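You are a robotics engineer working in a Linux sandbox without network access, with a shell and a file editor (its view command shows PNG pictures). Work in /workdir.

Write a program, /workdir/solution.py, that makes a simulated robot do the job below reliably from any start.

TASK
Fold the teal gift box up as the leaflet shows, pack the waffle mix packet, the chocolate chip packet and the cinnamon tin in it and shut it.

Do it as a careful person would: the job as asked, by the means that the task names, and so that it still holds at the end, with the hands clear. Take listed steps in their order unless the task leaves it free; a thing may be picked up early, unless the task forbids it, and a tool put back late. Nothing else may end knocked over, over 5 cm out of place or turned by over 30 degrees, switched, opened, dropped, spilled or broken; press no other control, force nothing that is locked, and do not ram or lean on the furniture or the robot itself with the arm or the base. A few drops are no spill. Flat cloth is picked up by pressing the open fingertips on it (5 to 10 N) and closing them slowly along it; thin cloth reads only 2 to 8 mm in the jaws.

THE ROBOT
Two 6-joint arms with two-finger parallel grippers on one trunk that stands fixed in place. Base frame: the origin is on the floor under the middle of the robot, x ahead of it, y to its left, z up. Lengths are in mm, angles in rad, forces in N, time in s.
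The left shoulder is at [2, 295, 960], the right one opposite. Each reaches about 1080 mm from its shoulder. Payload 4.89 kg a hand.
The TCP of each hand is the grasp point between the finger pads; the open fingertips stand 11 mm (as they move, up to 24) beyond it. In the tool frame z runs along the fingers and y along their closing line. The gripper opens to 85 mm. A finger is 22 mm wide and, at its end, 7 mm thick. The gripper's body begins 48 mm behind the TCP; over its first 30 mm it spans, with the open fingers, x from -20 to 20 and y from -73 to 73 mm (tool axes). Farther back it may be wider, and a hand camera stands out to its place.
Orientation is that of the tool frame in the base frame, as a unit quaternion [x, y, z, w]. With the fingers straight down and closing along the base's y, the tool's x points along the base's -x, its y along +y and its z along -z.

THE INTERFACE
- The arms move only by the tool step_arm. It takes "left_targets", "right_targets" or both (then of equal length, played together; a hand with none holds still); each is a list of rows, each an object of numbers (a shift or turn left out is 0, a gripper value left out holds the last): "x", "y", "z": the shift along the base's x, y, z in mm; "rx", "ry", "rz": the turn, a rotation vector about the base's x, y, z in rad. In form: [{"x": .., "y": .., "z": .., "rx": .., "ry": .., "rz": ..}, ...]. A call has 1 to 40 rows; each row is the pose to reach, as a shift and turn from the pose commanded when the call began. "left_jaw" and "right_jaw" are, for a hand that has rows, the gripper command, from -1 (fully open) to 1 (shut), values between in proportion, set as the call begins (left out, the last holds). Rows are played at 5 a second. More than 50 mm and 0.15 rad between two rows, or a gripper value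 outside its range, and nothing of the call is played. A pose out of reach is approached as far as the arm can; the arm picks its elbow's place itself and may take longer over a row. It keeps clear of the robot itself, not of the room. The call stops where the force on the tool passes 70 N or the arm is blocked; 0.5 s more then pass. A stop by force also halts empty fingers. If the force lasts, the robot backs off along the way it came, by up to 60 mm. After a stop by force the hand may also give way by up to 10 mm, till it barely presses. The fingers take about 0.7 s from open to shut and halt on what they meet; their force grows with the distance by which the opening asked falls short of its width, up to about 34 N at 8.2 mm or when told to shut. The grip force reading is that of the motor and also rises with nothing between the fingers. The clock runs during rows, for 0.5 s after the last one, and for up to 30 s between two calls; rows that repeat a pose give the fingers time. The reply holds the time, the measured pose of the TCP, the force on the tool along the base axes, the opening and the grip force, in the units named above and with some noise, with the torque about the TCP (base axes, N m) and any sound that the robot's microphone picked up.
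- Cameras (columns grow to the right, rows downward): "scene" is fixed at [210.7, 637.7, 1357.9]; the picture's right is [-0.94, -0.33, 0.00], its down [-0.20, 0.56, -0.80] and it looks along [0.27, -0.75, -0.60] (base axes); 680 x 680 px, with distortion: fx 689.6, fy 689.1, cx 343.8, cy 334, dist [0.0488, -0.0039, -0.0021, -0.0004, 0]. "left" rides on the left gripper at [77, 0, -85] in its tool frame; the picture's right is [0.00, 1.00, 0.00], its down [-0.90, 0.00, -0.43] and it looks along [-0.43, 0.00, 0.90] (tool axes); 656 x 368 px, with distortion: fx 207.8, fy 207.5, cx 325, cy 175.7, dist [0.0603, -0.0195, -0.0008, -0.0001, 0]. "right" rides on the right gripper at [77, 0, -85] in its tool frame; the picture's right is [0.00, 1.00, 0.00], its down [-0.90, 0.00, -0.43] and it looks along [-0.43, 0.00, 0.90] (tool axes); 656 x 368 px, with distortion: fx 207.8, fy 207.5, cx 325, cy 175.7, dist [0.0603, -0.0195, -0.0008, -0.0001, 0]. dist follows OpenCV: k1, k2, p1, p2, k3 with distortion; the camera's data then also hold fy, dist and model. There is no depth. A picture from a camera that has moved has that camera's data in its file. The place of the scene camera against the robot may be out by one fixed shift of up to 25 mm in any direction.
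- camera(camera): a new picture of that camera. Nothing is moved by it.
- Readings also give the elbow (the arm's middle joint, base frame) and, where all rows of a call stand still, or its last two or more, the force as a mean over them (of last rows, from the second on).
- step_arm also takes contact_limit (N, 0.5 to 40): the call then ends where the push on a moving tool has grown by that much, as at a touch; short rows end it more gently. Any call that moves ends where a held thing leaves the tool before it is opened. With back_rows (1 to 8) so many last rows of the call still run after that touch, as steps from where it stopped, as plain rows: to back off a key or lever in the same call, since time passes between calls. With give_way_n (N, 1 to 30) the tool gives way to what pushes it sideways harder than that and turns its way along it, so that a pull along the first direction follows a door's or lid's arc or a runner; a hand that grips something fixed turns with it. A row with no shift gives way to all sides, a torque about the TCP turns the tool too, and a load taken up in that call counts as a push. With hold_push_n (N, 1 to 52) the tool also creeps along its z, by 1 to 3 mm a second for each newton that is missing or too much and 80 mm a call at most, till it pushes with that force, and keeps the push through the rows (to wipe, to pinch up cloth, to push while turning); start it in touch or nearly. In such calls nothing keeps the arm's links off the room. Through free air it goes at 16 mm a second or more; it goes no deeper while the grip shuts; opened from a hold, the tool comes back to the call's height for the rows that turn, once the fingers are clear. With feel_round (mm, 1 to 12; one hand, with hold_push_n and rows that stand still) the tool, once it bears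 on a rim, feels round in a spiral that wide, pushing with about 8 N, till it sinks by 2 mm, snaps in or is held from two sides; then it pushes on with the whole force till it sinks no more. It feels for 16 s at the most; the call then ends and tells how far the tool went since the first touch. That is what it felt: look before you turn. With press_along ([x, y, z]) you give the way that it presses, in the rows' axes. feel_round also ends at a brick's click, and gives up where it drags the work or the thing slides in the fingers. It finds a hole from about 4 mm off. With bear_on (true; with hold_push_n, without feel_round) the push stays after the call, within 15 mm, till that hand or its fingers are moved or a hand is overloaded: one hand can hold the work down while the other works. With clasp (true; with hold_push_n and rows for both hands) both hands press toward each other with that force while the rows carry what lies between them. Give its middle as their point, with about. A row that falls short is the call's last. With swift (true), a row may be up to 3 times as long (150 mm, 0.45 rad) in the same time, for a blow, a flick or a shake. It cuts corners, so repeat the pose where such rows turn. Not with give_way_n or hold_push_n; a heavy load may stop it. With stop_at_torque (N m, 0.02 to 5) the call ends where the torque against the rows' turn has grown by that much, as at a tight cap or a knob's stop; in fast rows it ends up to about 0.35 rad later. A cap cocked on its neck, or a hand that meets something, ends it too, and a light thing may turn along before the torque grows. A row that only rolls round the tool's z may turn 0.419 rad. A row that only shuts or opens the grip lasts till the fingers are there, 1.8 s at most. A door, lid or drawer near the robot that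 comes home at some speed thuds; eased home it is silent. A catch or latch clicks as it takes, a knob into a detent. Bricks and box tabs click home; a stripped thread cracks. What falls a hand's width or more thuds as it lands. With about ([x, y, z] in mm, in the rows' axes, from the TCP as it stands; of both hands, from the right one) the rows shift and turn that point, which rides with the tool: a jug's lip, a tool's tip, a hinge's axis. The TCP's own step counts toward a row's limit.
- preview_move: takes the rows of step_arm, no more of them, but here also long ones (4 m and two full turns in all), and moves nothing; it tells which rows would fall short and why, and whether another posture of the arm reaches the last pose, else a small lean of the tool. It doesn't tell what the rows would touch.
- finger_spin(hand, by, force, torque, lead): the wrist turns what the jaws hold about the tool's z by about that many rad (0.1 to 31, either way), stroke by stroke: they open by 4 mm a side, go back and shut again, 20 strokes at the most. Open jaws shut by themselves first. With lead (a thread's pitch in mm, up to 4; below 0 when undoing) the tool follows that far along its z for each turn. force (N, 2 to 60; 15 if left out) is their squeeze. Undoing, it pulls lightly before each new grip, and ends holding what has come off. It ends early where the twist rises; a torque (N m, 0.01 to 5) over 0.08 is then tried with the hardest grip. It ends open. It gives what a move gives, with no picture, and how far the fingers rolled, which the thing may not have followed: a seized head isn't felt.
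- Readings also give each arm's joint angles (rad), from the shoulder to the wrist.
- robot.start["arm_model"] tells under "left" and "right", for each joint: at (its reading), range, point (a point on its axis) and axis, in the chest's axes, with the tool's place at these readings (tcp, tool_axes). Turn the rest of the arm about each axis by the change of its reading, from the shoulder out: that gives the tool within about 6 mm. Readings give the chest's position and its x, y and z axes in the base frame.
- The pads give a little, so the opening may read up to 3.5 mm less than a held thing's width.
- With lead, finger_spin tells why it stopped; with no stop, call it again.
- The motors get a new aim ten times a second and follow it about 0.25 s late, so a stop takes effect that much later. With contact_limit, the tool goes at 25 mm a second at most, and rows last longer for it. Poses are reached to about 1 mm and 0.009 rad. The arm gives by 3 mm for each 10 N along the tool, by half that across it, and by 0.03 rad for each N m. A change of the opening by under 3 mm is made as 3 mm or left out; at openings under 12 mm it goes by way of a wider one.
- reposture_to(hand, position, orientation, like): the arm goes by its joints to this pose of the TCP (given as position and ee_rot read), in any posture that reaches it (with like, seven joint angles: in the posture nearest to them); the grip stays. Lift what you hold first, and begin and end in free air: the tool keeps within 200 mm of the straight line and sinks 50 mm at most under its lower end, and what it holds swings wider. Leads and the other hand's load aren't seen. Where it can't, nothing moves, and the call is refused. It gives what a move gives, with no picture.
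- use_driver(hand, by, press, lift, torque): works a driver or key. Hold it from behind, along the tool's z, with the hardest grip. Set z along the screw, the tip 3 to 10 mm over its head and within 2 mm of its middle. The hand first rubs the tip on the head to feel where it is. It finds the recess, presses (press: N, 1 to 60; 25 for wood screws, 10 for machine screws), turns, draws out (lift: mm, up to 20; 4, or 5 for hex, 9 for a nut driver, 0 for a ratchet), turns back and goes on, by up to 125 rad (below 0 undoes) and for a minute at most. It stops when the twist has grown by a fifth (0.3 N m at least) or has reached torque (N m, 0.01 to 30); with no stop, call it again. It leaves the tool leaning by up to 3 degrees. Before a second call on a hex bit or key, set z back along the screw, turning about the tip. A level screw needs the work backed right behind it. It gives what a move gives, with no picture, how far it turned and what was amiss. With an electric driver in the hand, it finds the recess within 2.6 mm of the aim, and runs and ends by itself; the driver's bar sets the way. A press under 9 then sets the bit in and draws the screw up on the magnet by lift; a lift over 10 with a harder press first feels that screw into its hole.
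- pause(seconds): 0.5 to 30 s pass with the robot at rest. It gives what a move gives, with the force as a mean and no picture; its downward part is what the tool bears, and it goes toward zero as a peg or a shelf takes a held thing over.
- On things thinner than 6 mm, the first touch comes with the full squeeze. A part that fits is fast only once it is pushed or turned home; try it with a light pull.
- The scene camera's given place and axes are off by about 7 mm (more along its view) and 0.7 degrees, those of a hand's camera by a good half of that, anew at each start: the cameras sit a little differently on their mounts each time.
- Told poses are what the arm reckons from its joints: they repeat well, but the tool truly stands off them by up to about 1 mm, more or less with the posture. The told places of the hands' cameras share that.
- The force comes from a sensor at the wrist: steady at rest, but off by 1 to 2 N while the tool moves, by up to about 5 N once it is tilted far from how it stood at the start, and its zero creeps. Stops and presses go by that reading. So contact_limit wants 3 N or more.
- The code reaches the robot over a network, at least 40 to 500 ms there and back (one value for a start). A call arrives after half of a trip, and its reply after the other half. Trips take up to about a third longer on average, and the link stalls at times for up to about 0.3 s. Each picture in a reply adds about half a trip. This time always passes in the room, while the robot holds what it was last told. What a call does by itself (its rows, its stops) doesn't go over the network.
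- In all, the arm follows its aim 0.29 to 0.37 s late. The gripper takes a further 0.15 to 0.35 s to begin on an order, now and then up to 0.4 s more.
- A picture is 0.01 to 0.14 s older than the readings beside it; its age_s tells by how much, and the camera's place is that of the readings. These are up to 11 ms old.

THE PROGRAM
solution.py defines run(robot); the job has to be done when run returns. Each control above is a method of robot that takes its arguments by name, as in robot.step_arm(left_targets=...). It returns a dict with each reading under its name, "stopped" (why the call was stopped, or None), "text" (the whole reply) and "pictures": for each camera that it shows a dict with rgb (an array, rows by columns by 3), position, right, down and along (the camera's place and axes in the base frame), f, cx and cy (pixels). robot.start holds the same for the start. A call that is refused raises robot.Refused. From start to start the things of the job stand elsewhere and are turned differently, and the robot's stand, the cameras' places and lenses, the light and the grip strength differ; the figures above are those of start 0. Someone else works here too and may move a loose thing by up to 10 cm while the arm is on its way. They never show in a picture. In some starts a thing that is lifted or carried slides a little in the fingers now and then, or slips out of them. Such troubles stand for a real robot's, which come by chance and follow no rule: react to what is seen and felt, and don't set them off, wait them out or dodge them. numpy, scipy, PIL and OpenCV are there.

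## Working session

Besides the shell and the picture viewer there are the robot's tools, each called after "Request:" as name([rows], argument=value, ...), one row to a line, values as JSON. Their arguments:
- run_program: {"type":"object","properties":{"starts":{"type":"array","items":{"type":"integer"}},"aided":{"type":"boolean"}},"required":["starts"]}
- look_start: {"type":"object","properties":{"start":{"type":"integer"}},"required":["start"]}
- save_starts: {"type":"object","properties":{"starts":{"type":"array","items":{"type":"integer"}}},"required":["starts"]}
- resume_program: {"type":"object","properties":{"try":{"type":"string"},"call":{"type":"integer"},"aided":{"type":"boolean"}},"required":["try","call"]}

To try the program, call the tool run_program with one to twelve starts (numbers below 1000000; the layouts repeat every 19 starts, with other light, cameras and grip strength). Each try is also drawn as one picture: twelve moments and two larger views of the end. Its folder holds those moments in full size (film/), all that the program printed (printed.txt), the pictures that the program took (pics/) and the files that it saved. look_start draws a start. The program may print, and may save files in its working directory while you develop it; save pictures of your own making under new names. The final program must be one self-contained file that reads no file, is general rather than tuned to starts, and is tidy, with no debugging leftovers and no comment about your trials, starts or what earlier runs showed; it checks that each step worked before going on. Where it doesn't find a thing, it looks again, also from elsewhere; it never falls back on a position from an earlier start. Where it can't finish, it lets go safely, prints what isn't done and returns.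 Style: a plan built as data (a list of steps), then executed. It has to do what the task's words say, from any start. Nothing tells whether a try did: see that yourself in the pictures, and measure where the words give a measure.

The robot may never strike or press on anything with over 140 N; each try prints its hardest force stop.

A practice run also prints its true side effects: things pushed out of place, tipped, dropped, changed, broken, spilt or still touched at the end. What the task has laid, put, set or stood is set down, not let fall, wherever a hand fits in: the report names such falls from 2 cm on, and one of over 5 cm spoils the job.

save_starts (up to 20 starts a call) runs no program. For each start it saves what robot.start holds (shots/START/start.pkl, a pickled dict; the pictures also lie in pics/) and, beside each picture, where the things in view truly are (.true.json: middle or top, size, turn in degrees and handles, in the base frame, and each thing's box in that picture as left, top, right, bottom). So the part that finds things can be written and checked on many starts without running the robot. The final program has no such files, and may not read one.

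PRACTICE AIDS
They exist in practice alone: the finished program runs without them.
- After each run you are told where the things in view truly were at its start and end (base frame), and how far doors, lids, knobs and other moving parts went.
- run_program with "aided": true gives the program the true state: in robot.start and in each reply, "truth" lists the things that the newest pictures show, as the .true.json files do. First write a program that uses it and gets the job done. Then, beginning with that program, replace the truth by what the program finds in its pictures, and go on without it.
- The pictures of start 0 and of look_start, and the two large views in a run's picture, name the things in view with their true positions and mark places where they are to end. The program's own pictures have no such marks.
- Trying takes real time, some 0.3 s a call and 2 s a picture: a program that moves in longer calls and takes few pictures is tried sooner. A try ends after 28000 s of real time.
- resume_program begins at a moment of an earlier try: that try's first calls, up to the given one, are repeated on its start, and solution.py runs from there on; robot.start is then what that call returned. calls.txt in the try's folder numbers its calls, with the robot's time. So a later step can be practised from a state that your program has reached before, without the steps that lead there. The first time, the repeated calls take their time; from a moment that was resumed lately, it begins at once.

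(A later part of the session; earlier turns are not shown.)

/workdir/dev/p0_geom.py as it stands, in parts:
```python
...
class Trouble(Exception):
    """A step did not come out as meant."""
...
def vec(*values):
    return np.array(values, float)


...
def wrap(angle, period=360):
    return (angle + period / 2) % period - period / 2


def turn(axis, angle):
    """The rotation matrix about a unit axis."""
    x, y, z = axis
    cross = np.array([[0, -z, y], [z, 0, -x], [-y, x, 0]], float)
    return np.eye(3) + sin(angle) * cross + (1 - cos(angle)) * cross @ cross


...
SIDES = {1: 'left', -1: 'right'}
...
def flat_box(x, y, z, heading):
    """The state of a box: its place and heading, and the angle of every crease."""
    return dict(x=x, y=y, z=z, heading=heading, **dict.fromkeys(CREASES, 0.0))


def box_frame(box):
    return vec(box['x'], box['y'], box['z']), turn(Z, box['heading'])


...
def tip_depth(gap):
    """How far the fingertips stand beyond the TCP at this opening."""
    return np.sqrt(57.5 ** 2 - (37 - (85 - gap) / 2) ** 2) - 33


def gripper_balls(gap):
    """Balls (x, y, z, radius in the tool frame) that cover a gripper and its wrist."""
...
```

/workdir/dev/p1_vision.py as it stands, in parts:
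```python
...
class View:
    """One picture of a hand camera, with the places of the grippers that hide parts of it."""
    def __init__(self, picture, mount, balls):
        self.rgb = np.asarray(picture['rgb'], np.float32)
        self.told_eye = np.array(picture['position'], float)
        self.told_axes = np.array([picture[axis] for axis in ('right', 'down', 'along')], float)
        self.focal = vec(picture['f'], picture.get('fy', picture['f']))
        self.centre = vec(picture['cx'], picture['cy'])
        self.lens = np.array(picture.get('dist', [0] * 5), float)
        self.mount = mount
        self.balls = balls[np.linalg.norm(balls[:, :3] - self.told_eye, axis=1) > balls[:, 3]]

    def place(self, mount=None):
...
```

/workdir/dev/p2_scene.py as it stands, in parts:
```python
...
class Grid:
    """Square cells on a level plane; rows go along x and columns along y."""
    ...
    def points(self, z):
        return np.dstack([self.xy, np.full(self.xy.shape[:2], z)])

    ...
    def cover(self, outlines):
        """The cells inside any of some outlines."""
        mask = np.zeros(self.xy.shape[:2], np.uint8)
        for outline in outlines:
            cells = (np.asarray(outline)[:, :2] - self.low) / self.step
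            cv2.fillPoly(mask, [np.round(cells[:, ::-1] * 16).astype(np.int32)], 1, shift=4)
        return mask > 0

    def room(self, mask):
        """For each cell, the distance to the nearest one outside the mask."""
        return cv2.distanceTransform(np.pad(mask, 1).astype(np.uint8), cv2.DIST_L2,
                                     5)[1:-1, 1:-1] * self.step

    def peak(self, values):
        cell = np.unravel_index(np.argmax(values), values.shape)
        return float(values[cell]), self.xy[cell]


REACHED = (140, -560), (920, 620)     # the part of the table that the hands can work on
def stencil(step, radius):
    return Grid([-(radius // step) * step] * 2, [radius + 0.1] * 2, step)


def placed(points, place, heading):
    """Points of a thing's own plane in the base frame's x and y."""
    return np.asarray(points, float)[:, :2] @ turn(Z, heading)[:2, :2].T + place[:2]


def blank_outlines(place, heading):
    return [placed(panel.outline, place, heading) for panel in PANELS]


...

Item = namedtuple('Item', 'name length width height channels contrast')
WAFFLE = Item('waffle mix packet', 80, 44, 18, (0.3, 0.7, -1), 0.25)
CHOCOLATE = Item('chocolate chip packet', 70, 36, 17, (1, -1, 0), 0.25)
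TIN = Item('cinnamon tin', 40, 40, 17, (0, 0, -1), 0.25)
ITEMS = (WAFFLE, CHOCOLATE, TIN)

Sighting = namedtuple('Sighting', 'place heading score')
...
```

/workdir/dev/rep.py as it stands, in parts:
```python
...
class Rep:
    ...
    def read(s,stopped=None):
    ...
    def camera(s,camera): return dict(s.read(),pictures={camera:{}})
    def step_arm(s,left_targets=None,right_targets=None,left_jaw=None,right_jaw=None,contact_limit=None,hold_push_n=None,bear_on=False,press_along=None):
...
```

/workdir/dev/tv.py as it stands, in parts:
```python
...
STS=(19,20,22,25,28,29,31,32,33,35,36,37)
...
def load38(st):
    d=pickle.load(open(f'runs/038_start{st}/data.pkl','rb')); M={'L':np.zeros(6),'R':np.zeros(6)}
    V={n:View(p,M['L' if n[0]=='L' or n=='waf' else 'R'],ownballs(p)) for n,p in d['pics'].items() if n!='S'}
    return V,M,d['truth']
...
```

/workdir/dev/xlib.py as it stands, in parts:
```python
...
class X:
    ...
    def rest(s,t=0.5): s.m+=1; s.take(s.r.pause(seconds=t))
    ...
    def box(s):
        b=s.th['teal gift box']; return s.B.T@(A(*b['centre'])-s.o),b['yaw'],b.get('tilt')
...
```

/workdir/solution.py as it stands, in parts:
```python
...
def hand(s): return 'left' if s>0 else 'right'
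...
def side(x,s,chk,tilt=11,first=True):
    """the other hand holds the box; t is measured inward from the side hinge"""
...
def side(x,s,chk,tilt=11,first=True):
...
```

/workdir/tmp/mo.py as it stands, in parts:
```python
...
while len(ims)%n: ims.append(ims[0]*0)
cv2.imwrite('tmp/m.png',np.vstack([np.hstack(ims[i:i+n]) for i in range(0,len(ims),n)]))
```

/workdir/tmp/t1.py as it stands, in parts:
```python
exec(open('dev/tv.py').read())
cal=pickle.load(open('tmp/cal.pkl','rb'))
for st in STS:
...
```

```bash
cd /workdir && cat > dev/p3_hands.py <<'E'


# ---------------------------------------------------------------- moving the hands

Pose = namedtuple('Pose', 'place axes')
DOWN = np.diag([-1.0, 1.0, -1.0])
SHUT, OPEN = 0, 85


def attitude(pitch=0, lean=0, roll=0):
    """Tool axes in a hand's own frame, in which v points to that hand's side.

    The wrist leans toward +u by pitch and outward by lean. With roll 0 the jaws close along v
    and the camera is toward -u; with roll -90 they close along u and the camera is outside.
    """
    return turn(X, -lean) @ turn(Y, pitch) @ turn(Z, roll) @ DOWN


def tips(gap=SHUT):
    """The point midway between the fingertips, in the tool frame."""
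    return vec(0, 0, tip_depth(gap))


def pad(axes, toward, gap):
    """The tip of the inner face of the finger that lies in a direction, in the tool frame."""
    return vec(0, np.sign(axes[:, 1] @ toward) * gap / 2, tip_depth(gap))


def shifted(pose, shift):
    return Pose(pose.place + shift, pose.axes)


def drawn_back(pose, distance):
    return shifted(pose, -distance * pose.axes[:, 2])


def rotation_between(start, end):
    return Rotation.from_matrix(end.axes @ start.axes.T).as_rotvec()


def rows_through(start, poses, step):
    """Poses at most step mm and 0.13 rad apart, on straight lines through the given ones."""
    rows = []
    for end in poses:
        twist = rotation_between(start, end)
        count = max(np.linalg.norm(end.place - start.place) / step, np.linalg.norm(twist) / 0.13)
        for share in np.linspace(0, 1, max(int(np.ceil(count)), 1) + 1)[1:]:
            rows.append(Pose(start.place + share * (end.place - start.place),
                             Rotation.from_rotvec(share * twist).as_matrix() @ start.axes))
        start = end
    return rows


class Hand:
    """One arm. Its own frame is the box frame, mirrored for the right hand."""

    def __init__(self, job, sign):
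        self.job, self.sign, self.name = job, sign, SIDES[sign]
        self.mirror = np.diag([1.0, sign, 1.0])
        self.mount = np.zeros(6)
        self.aim = self.pose()
        self.holding = None
        self.dropped = False

    @property
    def other(self):
        return self.job.hands[-self.sign]

    # readings

    def reading(self, name):
        return np.array(self.job.reply[f'{self.name}_{name}'], float)

    def pose(self):
        return Pose(self.reading('position'), Rotation.from_quat(self.reading('ee_rot')).as_matrix())

    def gap(self):
        return float(self.reading('finger_gap'))

    def force(self):
        """The force on the tool in the hand's own frame."""
        steady = f'{self.name}_mean force' in self.job.reply
        return self.reading('mean force' if steady else 'ft_force') @ self.frame()

    def balls(self, pose=None, gap=None):
        pose = pose or self.pose()
        balls = gripper_balls(np.clip(self.gap() if gap is None else gap, SHUT, OPEN))
        return np.column_stack([balls[:, :3] @ pose.axes.T + pose.place, balls[:, 3]])

    def view(self):
        picture = self.job.robot.camera(camera=self.name)['pictures'][self.name]
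        return View(picture, self.mount, np.vstack([self.balls(), self.other.balls()]))

    # poses

    def frame(self):
        return box_frame(self.job.box)[1] @ self.mirror

    def at(self, point, axes, offset=tips()):
        """The pose that puts a point of the tool at a point of the hand's own frame."""
        origin, frame = box_frame(self.job.box)[0], self.frame()
        return Pose(origin + frame @ (np.asarray(point, float) - axes @ offset),
                    frame @ axes @ self.mirror)

    def over(self, place, axes, offset=tips()):
        """The pose that puts a point of the tool at a place in the base frame."""
        return Pose(place - self.mirror @ axes @ offset, self.mirror @ axes @ self.mirror)

    def where(self, offset=tips()):
        """Where a point of the tool is, in the hand's own frame."""
        place, axes = self.pose()
        return (place + axes @ self.mirror @ offset - box_frame(self.job.box)[0]) @ self.frame()

    def by(self, *shift):
        """The commanded pose, shifted in the hand's own frame."""
        return shifted(self.aim, self.frame() @ vec(*shift))

    # motion

    def targets(self, rows):
        return {f'{self.name}_targets': [
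            dict(zip(('x', 'y', 'z', 'rx', 'ry', 'rz'),
                     map(float, [*(row.place - self.aim.place), *rotation_between(self.aim, row)])))
            for row in rows]}

    def play(self, rows, gap, options):
        """One call of the arm. Returns why it stopped early, or None."""
        if gap is not None:
            options = {**options, f'{self.name}_jaw': float(1 - gap / 42.5)}
        reply = self.job.reply = self.job.robot.step_arm(**self.targets(rows), **options)
        self.job.clicks += reply['text'].count('click')
        self.job.told(self, reply, rows, options)  #DEV
        pose, short = self.pose(), 'out of reach' in reply['text']
        load = pose.axes.T @ self.reading('ft_force')
        astray = np.linalg.norm(load) < 3 and np.linalg.norm(pose.place - rows[-1].place) > 1.6
        if reply['stopped'] or short or astray:
            self.aim = pose
        elif 'hold_push_n' in options:
            self.aim = shifted(pose, -pose.axes @ (load * (0.15, 0.15, 0.3)))
        else:
            self.aim = rows[-1]
        if np.linalg.norm(pose.place - rows[-1].place) > 6 and short:
            raise Trouble(f'the {self.name} hand could not reach its aim')
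        return reply['text'] if reply['stopped'] else None

    def move(self, *poses, step=40, gap=None, **options):
        """Moves through poses. With a contact_limit, returns whether it touched something."""
        rows = rows_through(self.aim, poses, step)
        for _ in range(30):
            stop = self.play(rows[:40], gap, options)
            if stop is None:
                rows = rows[40:]
            elif 'changed by as much' in stop:
                return True
            elif 'left the tool' in stop:
                self.dropped = True
                reached = np.argmin([np.linalg.norm(row.place - self.aim.place) for row in rows[:40]])
                rows = rows[reached:]
            else:
                raise Trouble(f'the {self.name} hand met something')
            if not rows:
                return False
            rows = rows_through(self.aim, rows, 45)
        raise Trouble(f'the {self.name} hand keeps stopping')

    def stay(self, rows=2, **options):
        self.move(*[self.aim] * rows, **options)

    def grip(self, gap):
        self.stay(1, gap=gap)

    def feel(self, pose, force=3, step=1.5):
        """Moves slowly toward a pose till it touches something."""
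        if not self.move(pose, step=step, contact_limit=force):
            raise Trouble(f'the {self.name} hand felt nothing where it should have')

    def bear_down(self, force):
        """Presses down, and goes on pressing while the other hand works."""
        self.stay(4, hold_push_n=force, bear_on=True, press_along=[0, 0, -1])
E
cat > build.py <<'E'
import sys,re,glob
final='final' in sys.argv
parts=[a for a in sys.argv[1:] if a.endswith('.py')] or sorted(glob.glob('dev/p?_*.py'))+([] if final else ['dev/devtail.py'])
s=''.join(open(p).read() for p in parts)
if final: s=''.join(l for l in s.splitlines(True) if not l.rstrip().endswith('#DEV'))
open('solution.py','w').write(s); compile(s,'solution.py','exec'); print(len(s.splitlines()),'lines')
E
cat > dev/e3.py <<'E'
class Job:
    def __init__(s,robot):
        s.robot,s.reply,s.clicks=robot,robot.start,0; s.hands={k:Hand(s,k) for k in SIDES}; s.box=flat_box(0,0,740,0)
    def told(s,*a): pass
def run(robot):
    j=Job(robot); L,R=j.hands[1],j.hands[-1]
    L.move(L.at((450,480,250),attitude(0,0,-90))); R.move(R.at((450,100,200),attitude(0,0,-90)))
    def ok(P):
        o=robot.preview_move(**R.targets([drawn_back(P,60),P])); t=o['text']
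        if not seen: seen.append(1); print(list(o),t)
        if 'short' in t and len(seen)<2: seen.append(1); print(t)
        return '.' if 'short by' not in t else 'b' if 'body' in t else 'j' if 'joint' in t else 'x'
    seen=[]
    for name,ax,z,xs in(('vert',attitude(0,0,-90),5,range(200,361,20)),('tilt12',attitude(-12,0,0),5,range(220,381,20)),('paddle',attitude(-25,0,-90),8,range(220,381,20)),('home',attitude(-43),15,range(340,501,20))):
        print(name,list(xs))
        for v in(-80,-40,0,40,100,180,300): print('%4d'%v,''.join(ok(R.at((x,v,z),ax)) for x in xs))
E
python3 build.py dev/p0_geom.py dev/p1_vision.py dev/p2_scene.py dev/p3_hands.py dev/e3.py
```

```text
725 lines
```

Request:
run_program(starts=[32])

```text
start 32: the program ran to its end; ended at 18 s after 254 calls; force stops 0; side effects: none; picture: runs/039_start32/film.png
truly, at the start (base frame, mm): teal gift box middle [347.0, 6.0, 741.0], turned -72.0 degrees; waffle mix packet middle [534.0, 228.0, 749.0], turned -123.0 degrees; teal gift box inside top [351.0, 8.0, 742.0], turned -72.0 degrees; chocolate chip packet middle [525.0, -136.0, 748.0], turned 41.0 degrees; cinnamon tin middle [696.0, -230.0, 748.0], turned 64.0 degrees; tomato slice middle [530.0, 391.0, 752.0], turned -87.0 degrees; teal gift box left lid wing middle [478.0, 157.0, 741.0], turned to 0.0 degrees (shut 90.0, open 0.0); sausage patty middle [447.0, 391.0, 753.0], turned -87.0 degrees; teal gift box tuck flap middle [585.0, 82.0, 741.0], turned to -0.0 degrees (shut 90.0, open 0.0); teal gift box left back ear middle [392.0, 139.0, 741.0], turned to 0.0 degrees (shut 90.0, open 0.0); gift box leaflet middle [764.0, 47.0, 873.0], turned -84.0 degrees; teal gift box lid middle [508.0, 57.0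, 741.0], turned to -0.0 degrees (shut 90.0, open 0.0); tomato slice middle [530.0, 474.0, 752.0], turned -98.0 degrees; cheese square middle [364.0, 391.0, 751.0], turned -87.0 degrees; filling platter middle [406.0, 432.0, 743.0], turned -90.0 degrees; sausage patty middle [447.0, 474.0, 753.0], turned -98.0 degrees
truly, at the end (base frame, mm): teal gift box middle [347.0, 6.0, 741.0], turned -72.0 degrees; waffle mix packet middle [534.0, 228.0, 749.0], turned -123.0 degrees; teal gift box inside top [351.0, 8.0, 742.0], turned -72.0 degrees; chocolate chip packet middle [525.0, -136.0, 748.0], turned 41.0 degrees; cinnamon tin middle [696.0, -230.0, 748.0], turned 64.0 degrees; teal gift box right back ear middle [460.0, -76.0, 741.0], turned to 0.0 degrees (shut 90.0, open 0.0); teal gift box right outer wall middle [383.0, -108.0, 741.0], turned to -0.0 degrees (shut 90.0, open 0.0); teal gift box right wall top middle [392.0, -138.0, 741.0], turned to 0.0 degrees (shut 90.0, open 0.0); teal gift box right inner wall middle [402.0, -167.0, 741.0], turned to 0.0 degrees (shut 90.0, open 0.0); teal gift box right lid wing middle [541.0, -41.0, 741.0], turned to 0.0 degrees (shut 90.0, open 0.0); teal gift box back wall middle [428.0, 32.0, 741.0], turned to -0.0 degrees (shut 90.0, open 0.0); sausage patty middle [447.0, 474.0, 753.0], turned -98.0 degrees; teal gift box right front ear middle [301.0, -126.0, 741.0], turned to -0.0 degrees (shut 90.0, open 0.0); tomato slice middle [530.0, 474.0, 752.0], turned -98.0 degrees; sausage patty middle [447.0, 391.0, 753.0], turned -87.0 degrees; cheese square middle [364.0, 474.0, 751.0], turned -98.0 degrees
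truly, parts that move: teal gift box left lid wing turns from 90 (shut) to 0 (open) degrees: 0 at the start, 0 to 0 on the way, 0 at the end; teal gift box tuck flap turns from 90 (shut) to 0 (open) degrees: -0 at the start, -0 to -0 on the way, -0 at the end; teal gift box left back ear turns from 90 (shut) to 0 (open) degrees: 0 at the start, 0 to 0 on the way, 0 at the end; teal gift box lid turns from 90 (shut) to 0 (open) degrees: -0 at the start, -0 to -0 on the way, -0 at the end; teal gift box right back ear turns from 90 (shut) to 0 (open) degrees: 0 at the start, 0 to 0 on the way, 0 at the end; teal gift box right outer wall turns from 90 (shut) to 0 (open) degrees: -0 at the start, -0 to -0 on the way, -0 at the end; teal gift box right wall top turns from 90 (shut) to 0 (open) degrees: 0 at the start, 0 to 0 on the way, 0 at the end; teal gift box right inner wall turns from 90 (shut) to 0 (open) degrees: 0 at the start, 0 to 0 on the way, 0 at the end
vert [200, 220, 240, 260, 280, 300, 320, 340, 360]
['stopped', 'text', 'right hand would fall short', 'pictures'] right hand would fall short: row 2 (row 2: the arm would meet the robot's body; short by 44.0 mm and 0.0 rad; no clear posture reaches the last pose from here)
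right hand would fall short: row 2 (row 2: the arm would meet the robot's body; short by 44.0 mm and 0.0 rad; no clear posture reaches the last pose from here)
 -80 bb.......
 -40 bb.......
   0 bb.......
  40 bb.......
 100 bb.......
 180 bb.......
 300 bbbbbb...
tilt12 [220, 240, 260, 280, 300, 320, 340, 360, 380]
 -80 .........
 -40 .........
   0 .........
  40 .........
 100 .........
 180 bbb......
 300 bbbbbbbb.
paddle [220, 240, 260, 280, 300, 320, 340, 360, 380]
 -80 bbb......
 -40 bbb......
   0 bbb......
  40 bbb......
 100 bbb......
 180 bbbbbb...
 300 bbbbbbbbb
home [340, 360, 380, 400, 420, 440, 460, 480, 500]
 -80 .........
 -40 .........
   0 .........
  40 .........
 100 .........
 180 bbb......
 300 bbbbbbbbb
```

```bash
cd /workdir
python3 - <<'E'
s=open('dev/p2_scene.py').read()
s=s.replace("'name length width height channels contrast'","'name length width height channels'").replace(", 0.25)\n",")\n")
s=s.replace("ITEMS = (WAFFLE, CHOCOLATE, TIN)","ITEMS = (CHOCOLATE, WAFFLE, TIN)     # the most distinct one first\nSURE = 0.36                          # the contrast from which a close view is trusted")
s+='''

def rectangle(u_low, u_high, v_low, v_high):
    return [(u_low, v_low), (u_high, v_low), (u_high, v_high), (u_low, v_high)]


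def footprint(item, place, heading, margin=0):
    a, b = item.length / 2 + margin, item.width / 2 + margin
    if item is TIN:
        return placed([(a * cos(k), a * sin(k)) for k in range(0, 360, 30)], place, 0)
    return placed(rectangle(-a, a, -b, b), place, heading)


class Table:
    """The table's near and right edge, and what stands on it besides the things of the job."""

    def __init__(self, views, box):
        self.grid = grid = Grid(*REACHED, 4)
        x, y = grid.xy[..., 0], grid.xy[..., 1]
        blank = grid.cover(blank_outlines(vec(box['x'], box['y']), box['heading']))
        apart = grid.room(~blank)
        tint = np.full((*blank.shape, 3), -9.0)
        for view in views:
            colours = np.log(cv2.blur(view.colours(grid.points(box['z'])), (2, 2)) + 6)
            shown = grid.shown(view, box['z'])
            wood = colours[shown & (apart > 10) & (apart < 90)]
            if len(wood) > 400:
                view.wood = np.median(wood[wood[:, 1] >= np.median(wood[:, 1])], axis=0)
        for view in views:
            alike = [other.wood for other in views if other.mount is view.mount and other.wood is not None]
            colours = np.log(cv2.blur(view.colours(grid.points(box['z'])), (2, 2)) + 6)
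            colours -= np.median(alike, axis=0) if view.wood is None else view.wood
            brighter = grid.shown(view, box['z']) & (colours[..., 1] > tint[..., 1])
            tint[brighter] = colours[brighter]
        warmth = tint[..., 0] - tint[..., 2]
        bare = (warmth > -0.22) & (warmth < 0.42) & (tint[..., 1] > -0.75)
        votes = np.where(apart < 6, 0, np.where(bare, 1, -1))

        ahead = (np.abs(y - box['y']) < 200) & (x < box['x'])
        self.near = x[np.argmin(np.cumsum((votes * ahead).sum(axis=1))), 0] + grid.step
        beside = (x > self.near) & (x < self.near + 360) & (y < box['y'])
        self.right = y[0, np.argmin(np.cumsum((votes * beside).sum(axis=0)))] + grid.step
        self.top = (x > self.near) & (y > self.right)

        other = (~bare & (apart > 6) & self.top).astype(np.uint8)
        other = cv2.morphologyEx(other, cv2.MORPH_CLOSE, np.ones((2, 2)))
        filled = np.zeros_like(other)
        cv2.fillPoly(filled, cv2.findContours(other, cv2.RETR_EXTERNAL, cv2.CHAIN_APPROX_SIMPLE)[0], 1)
        self.large = cv2.morphologyEx(filled, cv2.MORPH_OPEN, np.ones((17, 17))) > 0
        self.clear = (bare | (apart < 8)) & self.top & ~self.large
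        self.left = y[self.large & (x < self.near + 340) & (y > box['y'])].min(initial=REACHED[1][1])

    def far(self, low, high):
        """How far ahead the table is free between two values of y."""
        x, y = self.grid.xy[..., 0], self.grid.xy[..., 1]
        strip = (y > max(low, self.right + 30)) & (y < min(high, self.left - 20))
        return x[self.large & strip & (x > self.near + 340)].min(initial=REACHED[1][0])

    def stations(self):
        """Where the box is to stand for its front wall, for its back wall, and for the rest."""
        y = min(max(20, self.right + 205), self.left - 230)
        far = self.far(y - 110, y + 110)
        x = min(max(self.near + 145, 440), far - 285)
        last_y = max(min(y, self.left - 270, 0), self.right + 150)
        last_x = max(min(self.far(last_y - 130, last_y + 130) - 195, 480), x)
        return vec(x, y), vec(min(x, far - 315), y), vec(last_x, last_y)

    def slide(self, box, goal):
        """Places and headings by which the flat blank gets to goal, clear of the large things."""
        start, heading = vec(box['x'], box['y']), wrap(box['heading'])
        count = int(max(np.linalg.norm(goal - start) / 20, abs(heading) / 5)) + 2
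        middle, way = vec(50, 0, 0)[None], []
        for share in np.linspace(0, 1, count + 1)[1:]:
            turned = heading * (1 - share)
            place = (placed(middle, start, heading) * (1 - share) + placed(middle, goal, 0) * share
                     - placed(middle, vec(0, 0), turned))[0]
            for _ in range(30):
                corners = placed(CORNERS, place, turned)
                tip = corners[corners[:, 0].argmax()]
                excess = vec(tip[0] + 10 - self.far(tip[1] - 100, tip[1] + 100),
                             corners[:, 1].max() + 10 - self.left)
                place = place - np.clip(excess, 0, 5)
            way.append((place, turned))
        return way + [(goal, 0)]

    def needed(self, box):
        """The cells over which the box and the fingertips will pass."""
        first, second, last = self.stations()
        outlines = blank_outlines(vec(box['x'], box['y']), box['heading'])
        for place, heading in self.slide(box, first) + [(second, 0)]:
            outlines += blank_outlines(place, heading)
        outlines += [placed(rectangle(-150, -100, -75, 75), first, 0),
                     placed(rectangle(250, 330, -75, 75), second, 0),
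                     placed(rectangle(-25, 25, -245, 245), last, 0),
                     placed(rectangle(-130, 170, -170, 170), last, 0)]
        outlines += [placed(rectangle(-60, 60, -212, 212), place, 0)
                     for place in np.linspace(second, last, 8)]
        return self.grid.cover(outlines)

    def parking(self, item, sightings, needed):
        """A place and heading for an item, out of the way and with room for the fingers."""
        grid, start = self.grid, sightings[item].place
        prints = {other: footprint(other, *seen[:2], 14) for other, seen in sightings.items()}
        clear = (self.clear | grid.cover(prints.values())) & ~self.large
        others = grid.cover(footprint(other, *seen[:2]) for other, seen in sightings.items()
                            if other is not item)
        free = grid.room(clear & self.top & ~needed & ~others)
        roomy = grid.room((clear | ~self.top) & ~others)
        options = []
        for heading in (0, 90):
            shape = stencil(grid.step, 60)
            body = shape.cover([footprint(item, vec(0, 0), heading)]).astype(np.uint8)
            reach = item.width / 2 + 16
            jaws = shape.cover([placed(rectangle(-11, 11, -reach, reach), vec(0, 0), heading)])
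            margin = np.minimum(cv2.erode(free, body), cv2.erode(roomy, jaws.astype(np.uint8)))
            merit = np.minimum(margin, 22) - 0.012 * np.linalg.norm(grid.xy - start, axis=-1)
            merit, place = grid.peak(np.where((margin > 0) & (grid.xy[..., 0] > 330), merit, -99))
            options.append((merit, place, heading))
        merit, place, heading = max(options, key=lambda option: option[0])
        Table.merit = merit  #DEV
        if merit == -99:
            raise Trouble(f'no free place for the {item.name}')
        return place, heading
'''
open('dev/p2_scene.py','w').write(s)
s=open('dev/p1_vision.py').read()
s=s.replace("        self.mount = mount\n","        self.mount = mount\n        self.wood = None\n",1)
open('dev/p1_vision.py','w').write(s)
E
cat >> dev/tv.py <<'E'
def drawtable(t,b,seen,moved,need):
    g=t.grid; im=np.zeros(t.top.shape+(3,),np.uint8); im[t.top]=(60,60,60); im[t.clear]=(120,170,200); im[need&t.clear]=(90,120,140); im[t.large]=(230,230,230)
    im=np.ascontiguousarray(cv2.resize(im,None,fx=1.4,fy=1.4,interpolation=0))
    def pl(o,c): cv2.polylines(im,[np.round((np.asarray(o)-g.low)[:,::-1]/g.step*1.4).astype(np.int32)],True,c)
    for o in blank_outlines(vec(b['x'],b['y']),b['heading']): pl(o,(120,120,0))
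    s=t.stations()
    for o in blank_outlines(s[0],0): pl(o,(0,110,0))
    pl(placed(rectangle(-56,56,-91,91),s[2],0),(255,0,0))
    for it,q in seen.items(): pl(footprint(it,*q[:2]),(0,0,255))
    for it,q in moved.items(): pl(footprint(it,*q[:2]),(255,0,255))
    return np.ascontiguousarray(im[::-1,::-1])
E
cat > tmp/t2.py <<'E'
exec(open('dev/tv.py').read())
cal=pickle.load(open('tmp/cal.pkl','rb')); ims=[]
for st in STS:
    V,M,T=load38(st); b=cal[st][0]; t0=time.time()
    for k in M: M[k][:]=cal[st][1][k]
    t=Table([V[n] for n in('L1','L2','R1','R2','L3','L4','R3','R4')],b); need=t.needed(b)
    seen={it:Sighting(vec(*T[it.name]['centre'][:2]),T[it.name]['yaw'],1) for it in ITEMS}; now=dict(seen); moved={}; ms=[]
    for it in(WAFFLE,CHOCOLATE,TIN):
        if (need&t.grid.cover([footprint(it,*now[it][:2],8)])).any():
            try: moved[it]=now[it]=Sighting(*t.parking(it,now,need),1); ms.append(round(Table.merit))
            except Trouble as e: ms.append('X')
    print(st,t.near,t.right,t.left,t.far(-90,130),*t.stations(),ms,'%.1fs'%(time.time()-t0))
    im=drawtable(t,b,seen,moved,need); cv2.putText(im,str(st),(5,20),0,.7,(0,0,255),2); ims.append(im)
cv2.imwrite('tmp/m.png',np.vstack([np.hstack(ims[i:i+4]) for i in(0,4,8)]))
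E
python3 tmp/t2.py
```

```text
19 252.0 -352.0 308.0 712.0 [427.  20.] [397.  20.] [480.   0.] [21, 20] 0.2s
20 228.0 -456.0 260.0 776.0 [440.  20.] [440.  20.] [480. -10.] [20, 21, 20] 0.2s
22 200.0 -216.0 412.0 680.0 [395.  20.] [365.  20.] [480.   0.] [17, 19] 0.2s
25 204.0 -416.0 208.0 680.0 [395. -22.] [365. -22.] [480. -62.] [21] 0.2s
28 248.0 -468.0 212.0 720.0 [435. -18.] [405. -18.] [480. -58.] [20, 21] 0.2s
29 200.0 -264.0 360.0 684.0 [399.  20.] [369.  20.] [480.   0.] [22, 21, 16] 0.2s
31 348.0 -368.0 260.0 820.0 [493.  20.] [493.  20.] [493. -10.] [21, 20] 0.2s
32 200.0 -268.0 364.0 672.0 [387.  20.] [357.  20.] [477.   0.] [21, 21] 0.1s
33 252.0 -268.0 364.0 732.0 [440.  20.] [417.  20.] [480.   0.] [21, 19, 20] 0.2s
35 300.0 -364.0 260.0 796.0 [445.  20.] [445.  20.] [480. -10.] [21] 0.2s
36 252.0 -316.0 312.0 712.0 [427.  20.] [397.  20.] [480.   0.] [21, 17, 21] 0.2s
37 300.0 -268.0 364.0 776.0 [445.  20.] [445.  20.] [480.   0.] [19, 17] 0.2s
```

View /workdir/tmp/m.png

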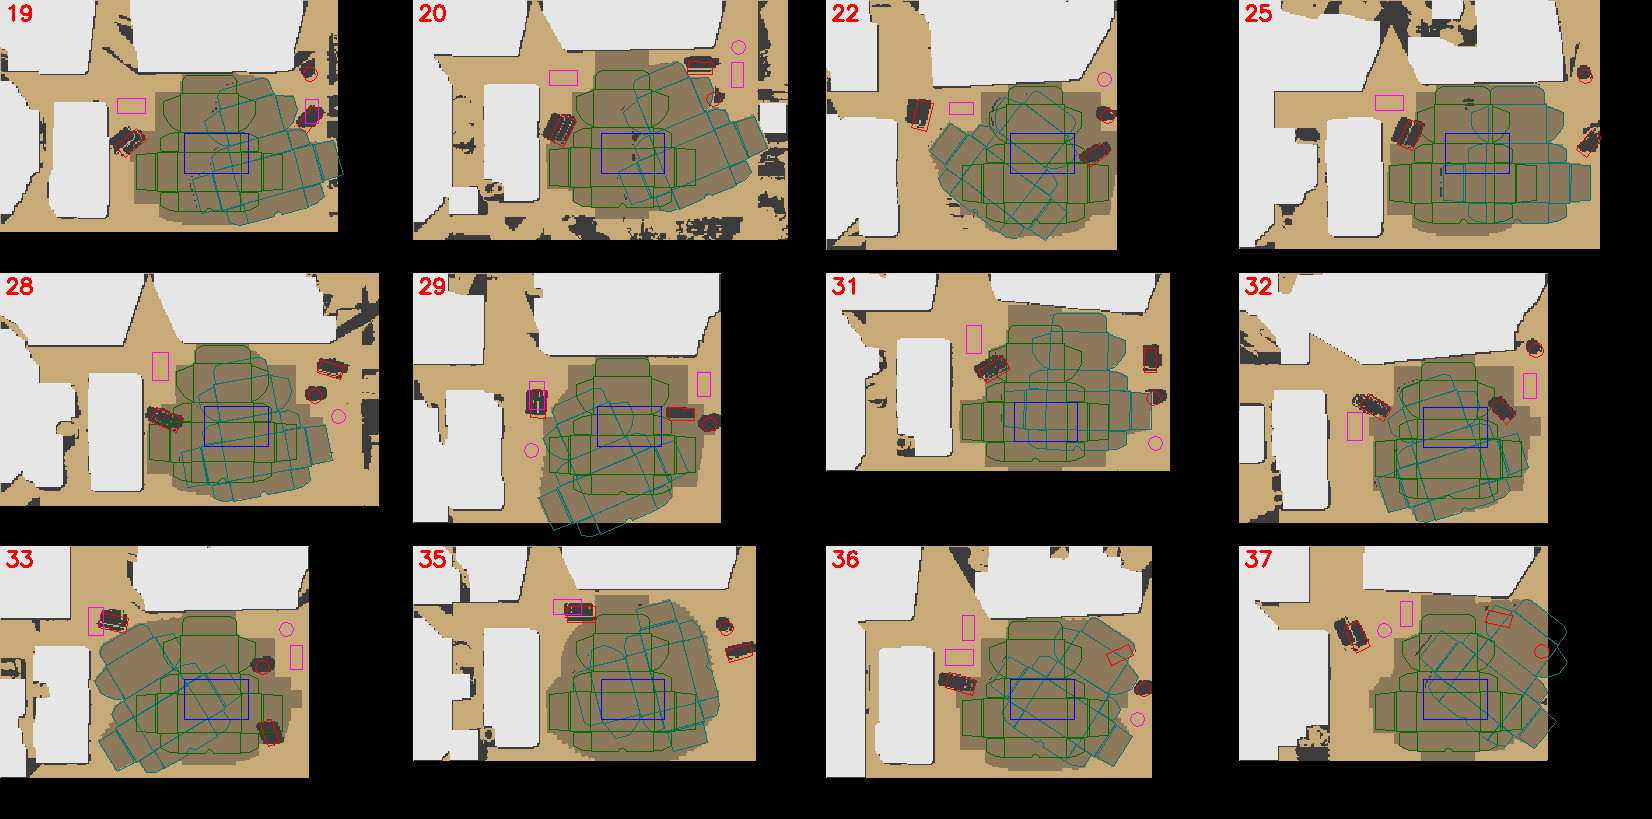

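```bash
cd /workdir && python3 - <<'E'
s=open('dev/p2_scene.py').read()
a=s.index("class Table:"); b=s.index("    def far(self")
s=s[:a]+'''def first_step(layers, start):
    """Going down from row start, the first row at which the colour changes all along it."""
    change = np.abs(layers[:, 4:] - layers[:, :-4]).sum(axis=-1)
    steps = np.zeros(change.shape[1])
    for row in range(len(steps)):
        known = change[:, row][np.isfinite(change[:, row])]
        steps[row] = np.median(known) if len(known) > 30 else 0
    rows = np.flatnonzero(steps[:start] > 0.45)
    if not len(rows):
        return 0
    return rows[-1] + 1


class Table:
    """The table's near and right edge, and what stands on it besides the things of the job."""

    def __init__(self, views, box):
        self.grid = grid = Grid(*REACHED, 4)
        x, y = grid.xy[..., 0], grid.xy[..., 1]
        apart = grid.room(~grid.cover(blank_outlines(vec(box['x'], box['y']), box['heading'])))
        layers = np.array([np.log(cv2.blur(view.colours(grid.points(box['z'])), (2, 2)) + 6)
                           for view in views])
        layers[~np.array([grid.shown(view, box['z']) & (apart > 5) for view in views])] = np.nan

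        row, column = ((vec(box['x'], box['y']) - grid.low) / grid.step).astype(int)
        row = first_step(layers[:, :, max(column - 35, 0):column + 110], row)
        column = first_step(layers[:, row + 3:row + 95].swapaxes(1, 2), column)
        self.near, self.right = grid.xy[row, column]
        self.top = (x > self.near) & (y > self.right)

        bare = self.bare_wood(views, layers, self.top & (apart < 120))
        other = (~bare & (apart > 6) & self.top).astype(np.uint8)
        other = cv2.morphologyEx(other, cv2.MORPH_CLOSE, np.ones((2, 2)))
        cv2.fillPoly(other, cv2.findContours(other, cv2.RETR_EXTERNAL, cv2.CHAIN_APPROX_NONE)[0], 1)
        self.large = cv2.morphologyEx(other, cv2.MORPH_OPEN, np.ones((17, 17))) > 0
        self.clear = (bare | (apart < 8)) & self.top & ~self.large
        beside = self.large & (x < self.near + 340) & (y > box['y'])
        self.left = y[beside].min(initial=REACHED[1][1])

    @staticmethod
    def bare_wood(views, layers, around):
        """The cells that look like those around the blank, each in its brightest view."""
        tint = np.full(layers.shape[1:], -9.0)
        for view, layer in zip(views, layers):
            wood = layers[[other.mount is view.mount for other in views]][:, around].reshape(-1, 3)
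            layer = layer - np.median(wood[wood[:, 1] >= np.nanmedian(wood[:, 1])], axis=0)
            brighter = layer[..., 1] > tint[..., 1]
            tint[brighter] = layer[brighter]
        warmth = tint[..., 0] - tint[..., 2]
        return (warmth > -0.2) & (warmth < 0.45) & (tint[..., 1] > -0.8)

'''+s[b:]
s=s.replace('''    if not len(rows):
        return 0
    return rows[-1] + 1
''','''    first_step.log.append((steps[max(rows[-1]-4,0):rows[-1]+3]*10, steps[rows[-1]+3:start].max(initial=0)*10))  #DEV
    return rows[-1] + 1 if len(rows) else 0
first_step.log = []  #DEV
''')
open('dev/p2_scene.py','w').write(s)
s=open('dev/p1_vision.py').read()
s=s.replace("        self.wood = None\n","")
open('dev/p1_vision.py','w').write(s)
E
sed -i "s/ms,'%.1fs'%(time.time()-t0))/ms,*[vec(*a,b) for a,b in first_step.log[-2:]])/" tmp/t2.py; python3 tmp/t2.py
```

```text
19 256.0 -316.0 312.0 712.0 [427.  20.] [397.  20.] [480.   0.] [21, 22] [ 8.8 13.2 13.8 11.7  5.4  0.6  0.7  1.5] [ 2.6  7.1 11.  12.5 12.1  4.4  1.5  2.1]
20 304.0 -364.0 260.0 776.0 [449.  20.] [449.  20.] [480. -10.] [20, 21, 20] [ 5.8 14.  17.1 17.4  9.9  2.   0.8  1.5] [ 3.9  8.7 10.5  9.8  6.6  2.1  0.5  1.1]
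22 336.0 -212.0 420.0 680.0 [395.  20.] [365.  20.] [480.   0.] [19, 20] [3.3 4.2 5.  9.  6.8 3.7 2.8 2.4] [10.7 18.9 20.6 19.5  8.5  1.7  0.9  1.7]
25 204.0 -376.0 212.0 680.0 [395. -18.] [365. -18.] [480. -58.] [21] [ 5.8 11.5 14.  15.1  9.5  2.   0.6  1.5] [3.2 3.3 4.7 5.3 4.8 4.4 3.9 2.9]
28 256.0 -416.0 212.0 720.0 [435. -18.] [405. -18.] [480. -58.] [20, 21] [12.  19.3 18.8 17.9  7.2  0.6  0.5  2.4] [ 1.5  6.1 10.  10.1  9.   3.3  0.8  1.6]
29 240.0 -264.0 360.0 684.0 [399.  20.] [369.  20.] [480.   0.] [22, 21, 16] [1.2 1.4 2.1 4.5 5.4 2.3 2.  2. ] [ 2.7  9.5 14.4 14.8 11.1  3.9  1.   1.8]
31 356.0 -364.0 260.0 820.0 [501.  20.] [501.  20.] [501. -10.] [21, 20] [ 8.8 13.  13.8 12.8  5.   0.7  0.6  1.5] [ 3.3  9.9 13.4 12.9  9.5  3.2  1.   2.4]
32 204.0 -264.0 364.0 672.0 [387.  20.] [357.  20.] [477.   0.] [21, 21] [ 7.1 15.8 17.9 18.1 11.5  3.1  0.5  1.8] [ 6.4 14.1 17.4 16.9 10.4  3.4  0.6  2.1]
33 424.0 -260.0 132.0 768.0 [483. -98.] [453. -98.] [ 483. -110.] [21, 15, 16] [3.7 3.4 3.9 4.6 6.6 6.8 6.  0. ] [10.7 16.8 18.3 13.2  4.6  0.9  0.7  1. ]
35 304.0 -364.0 260.0 796.0 [449.  20.] [449.  20.] [480. -10.] [21] [ 5.7 16.3 20.  20.8 12.   3.   0.7  1.9] [ 3.9  9.8 15.  14.9 12.1  3.9  0.9  1.7]
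36 256.0 -312.0 312.0 712.0 [427.  20.] [397.  20.] [480.   0.] [21, 17, 19] [ 8.2 12.2 12.1 10.8  4.6  0.7  0.7  1.9] [ 7.5 13.2 14.7 13.8  7.7  1.6  0.7  1.5]
37 304.0 -260.0 364.0 780.0 [449.  20.] [449.  20.] [480.   0.] [19, 16] [ 5.7 13.4 15.8 16.8  8.7  1.1  0.7  1.6] [ 8.3 13.7 14.3 12.9  4.6  0.5  0.   1.3]
```

```bash
cd /workdir && python3 - <<'E'
s=open('dev/p2_scene.py').read()
a=s.index("def first_step"); b=s.index("class Table:")
s=s[:a]+'''def table_edge(layers, start):
    """Going down from row start, the row at which the wood ends all along it."""
    step = layers[:, :-4] - layers[:, 4:]
    change = np.abs(step[..., 0] - step[..., 2]) + 0.2 * np.abs(step[..., 1])
    strength = np.zeros(start)
    for row in range(start):
        known = change[:, row][np.isfinite(change[:, row])]
        if len(known) > 30:
            strength[row] = np.quantile(known, 0.25)
    row = np.flatnonzero(strength >= min(0.6 * strength.max(), 0.25))[-1]
    table_edge.log.append(vec(strength[max(row - 4, 0):row + 1].max(), strength.max(), strength[row + 3:].max(initial=0)) * 10)  #DEV
    return row + 1


table_edge.log = []  #DEV
'''+s[b:]
s=s.replace("first_step(","table_edge(")
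open('dev/p2_scene.py','w').write(s)
E
sed -i "s/\*\[vec(\*a,b) for a,b in first_step.log\[-2:\]\]/*table_edge.log[-2:]/" tmp/t2.py; python3 tmp/t2.py
```

```text
19 252.0 -316.0 312.0 712.0 [427.  20.] [397.  20.] [480.   0.] [21, 22] [4.2 4.2 0.2] [4.5 4.5 0.2]
20 300.0 -368.0 260.0 776.0 [445.  20.] [445.  20.] [480. -10.] [20, 21, 21] [3.5 3.5 0.2] [3.9 3.9 0.1]
22 204.0 -216.0 412.0 680.0 [395.  20.] [365.  20.] [480.   0.] [17, 19] [5.3 5.3 0.5] [6.1 6.1 0.2]
25 200.0 -416.0 212.0 680.0 [395. -18.] [365. -18.] [480. -58.] [21] [5.1 5.1 0.2] [4.6 4.6 0.2]
28 252.0 -416.0 212.0 720.0 [435. -18.] [405. -18.] [480. -58.] [20, 21] [4.7 4.8 0.4] [3.6 3.6 0.2]
29 200.0 -264.0 360.0 684.0 [399.  20.] [369.  20.] [480.   0.] [22, 21, 16] [5.  6.2 0.3] [5.3 5.3 0.2]
31 352.0 -364.0 260.0 820.0 [497.  20.] [497.  20.] [497. -10.] [21, 20] [3.8 4.2 0.2] [4.6 4.6 0.2]
32 200.0 -268.0 364.0 672.0 [387.  20.] [357.  20.] [477.   0.] [21, 21] [4.3 4.3 0.3] [4.  4.  0.3]
33 252.0 -268.0 364.0 736.0 [440.  20.] [421.  20.] [480.   0.] [21, 19, 20] [4.6 4.6 0.5] [4.2 4.2 0.2]
35 300.0 -364.0 260.0 796.0 [445.  20.] [445.  20.] [480. -10.] [21] [4.2 4.2 0.3] [5.2 5.2 0.2]
36 252.0 -316.0 312.0 712.0 [427.  20.] [397.  20.] [480.   0.] [21, 17, 21] [3.8 3.8 0.2] [5.5 5.5 0.2]
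37 300.0 -264.0 364.0 780.0 [445.  20.] [445.  20.] [480.   0.] [19, 17] [4.1 4.1 0.2] [5.  5.  0.1]
```

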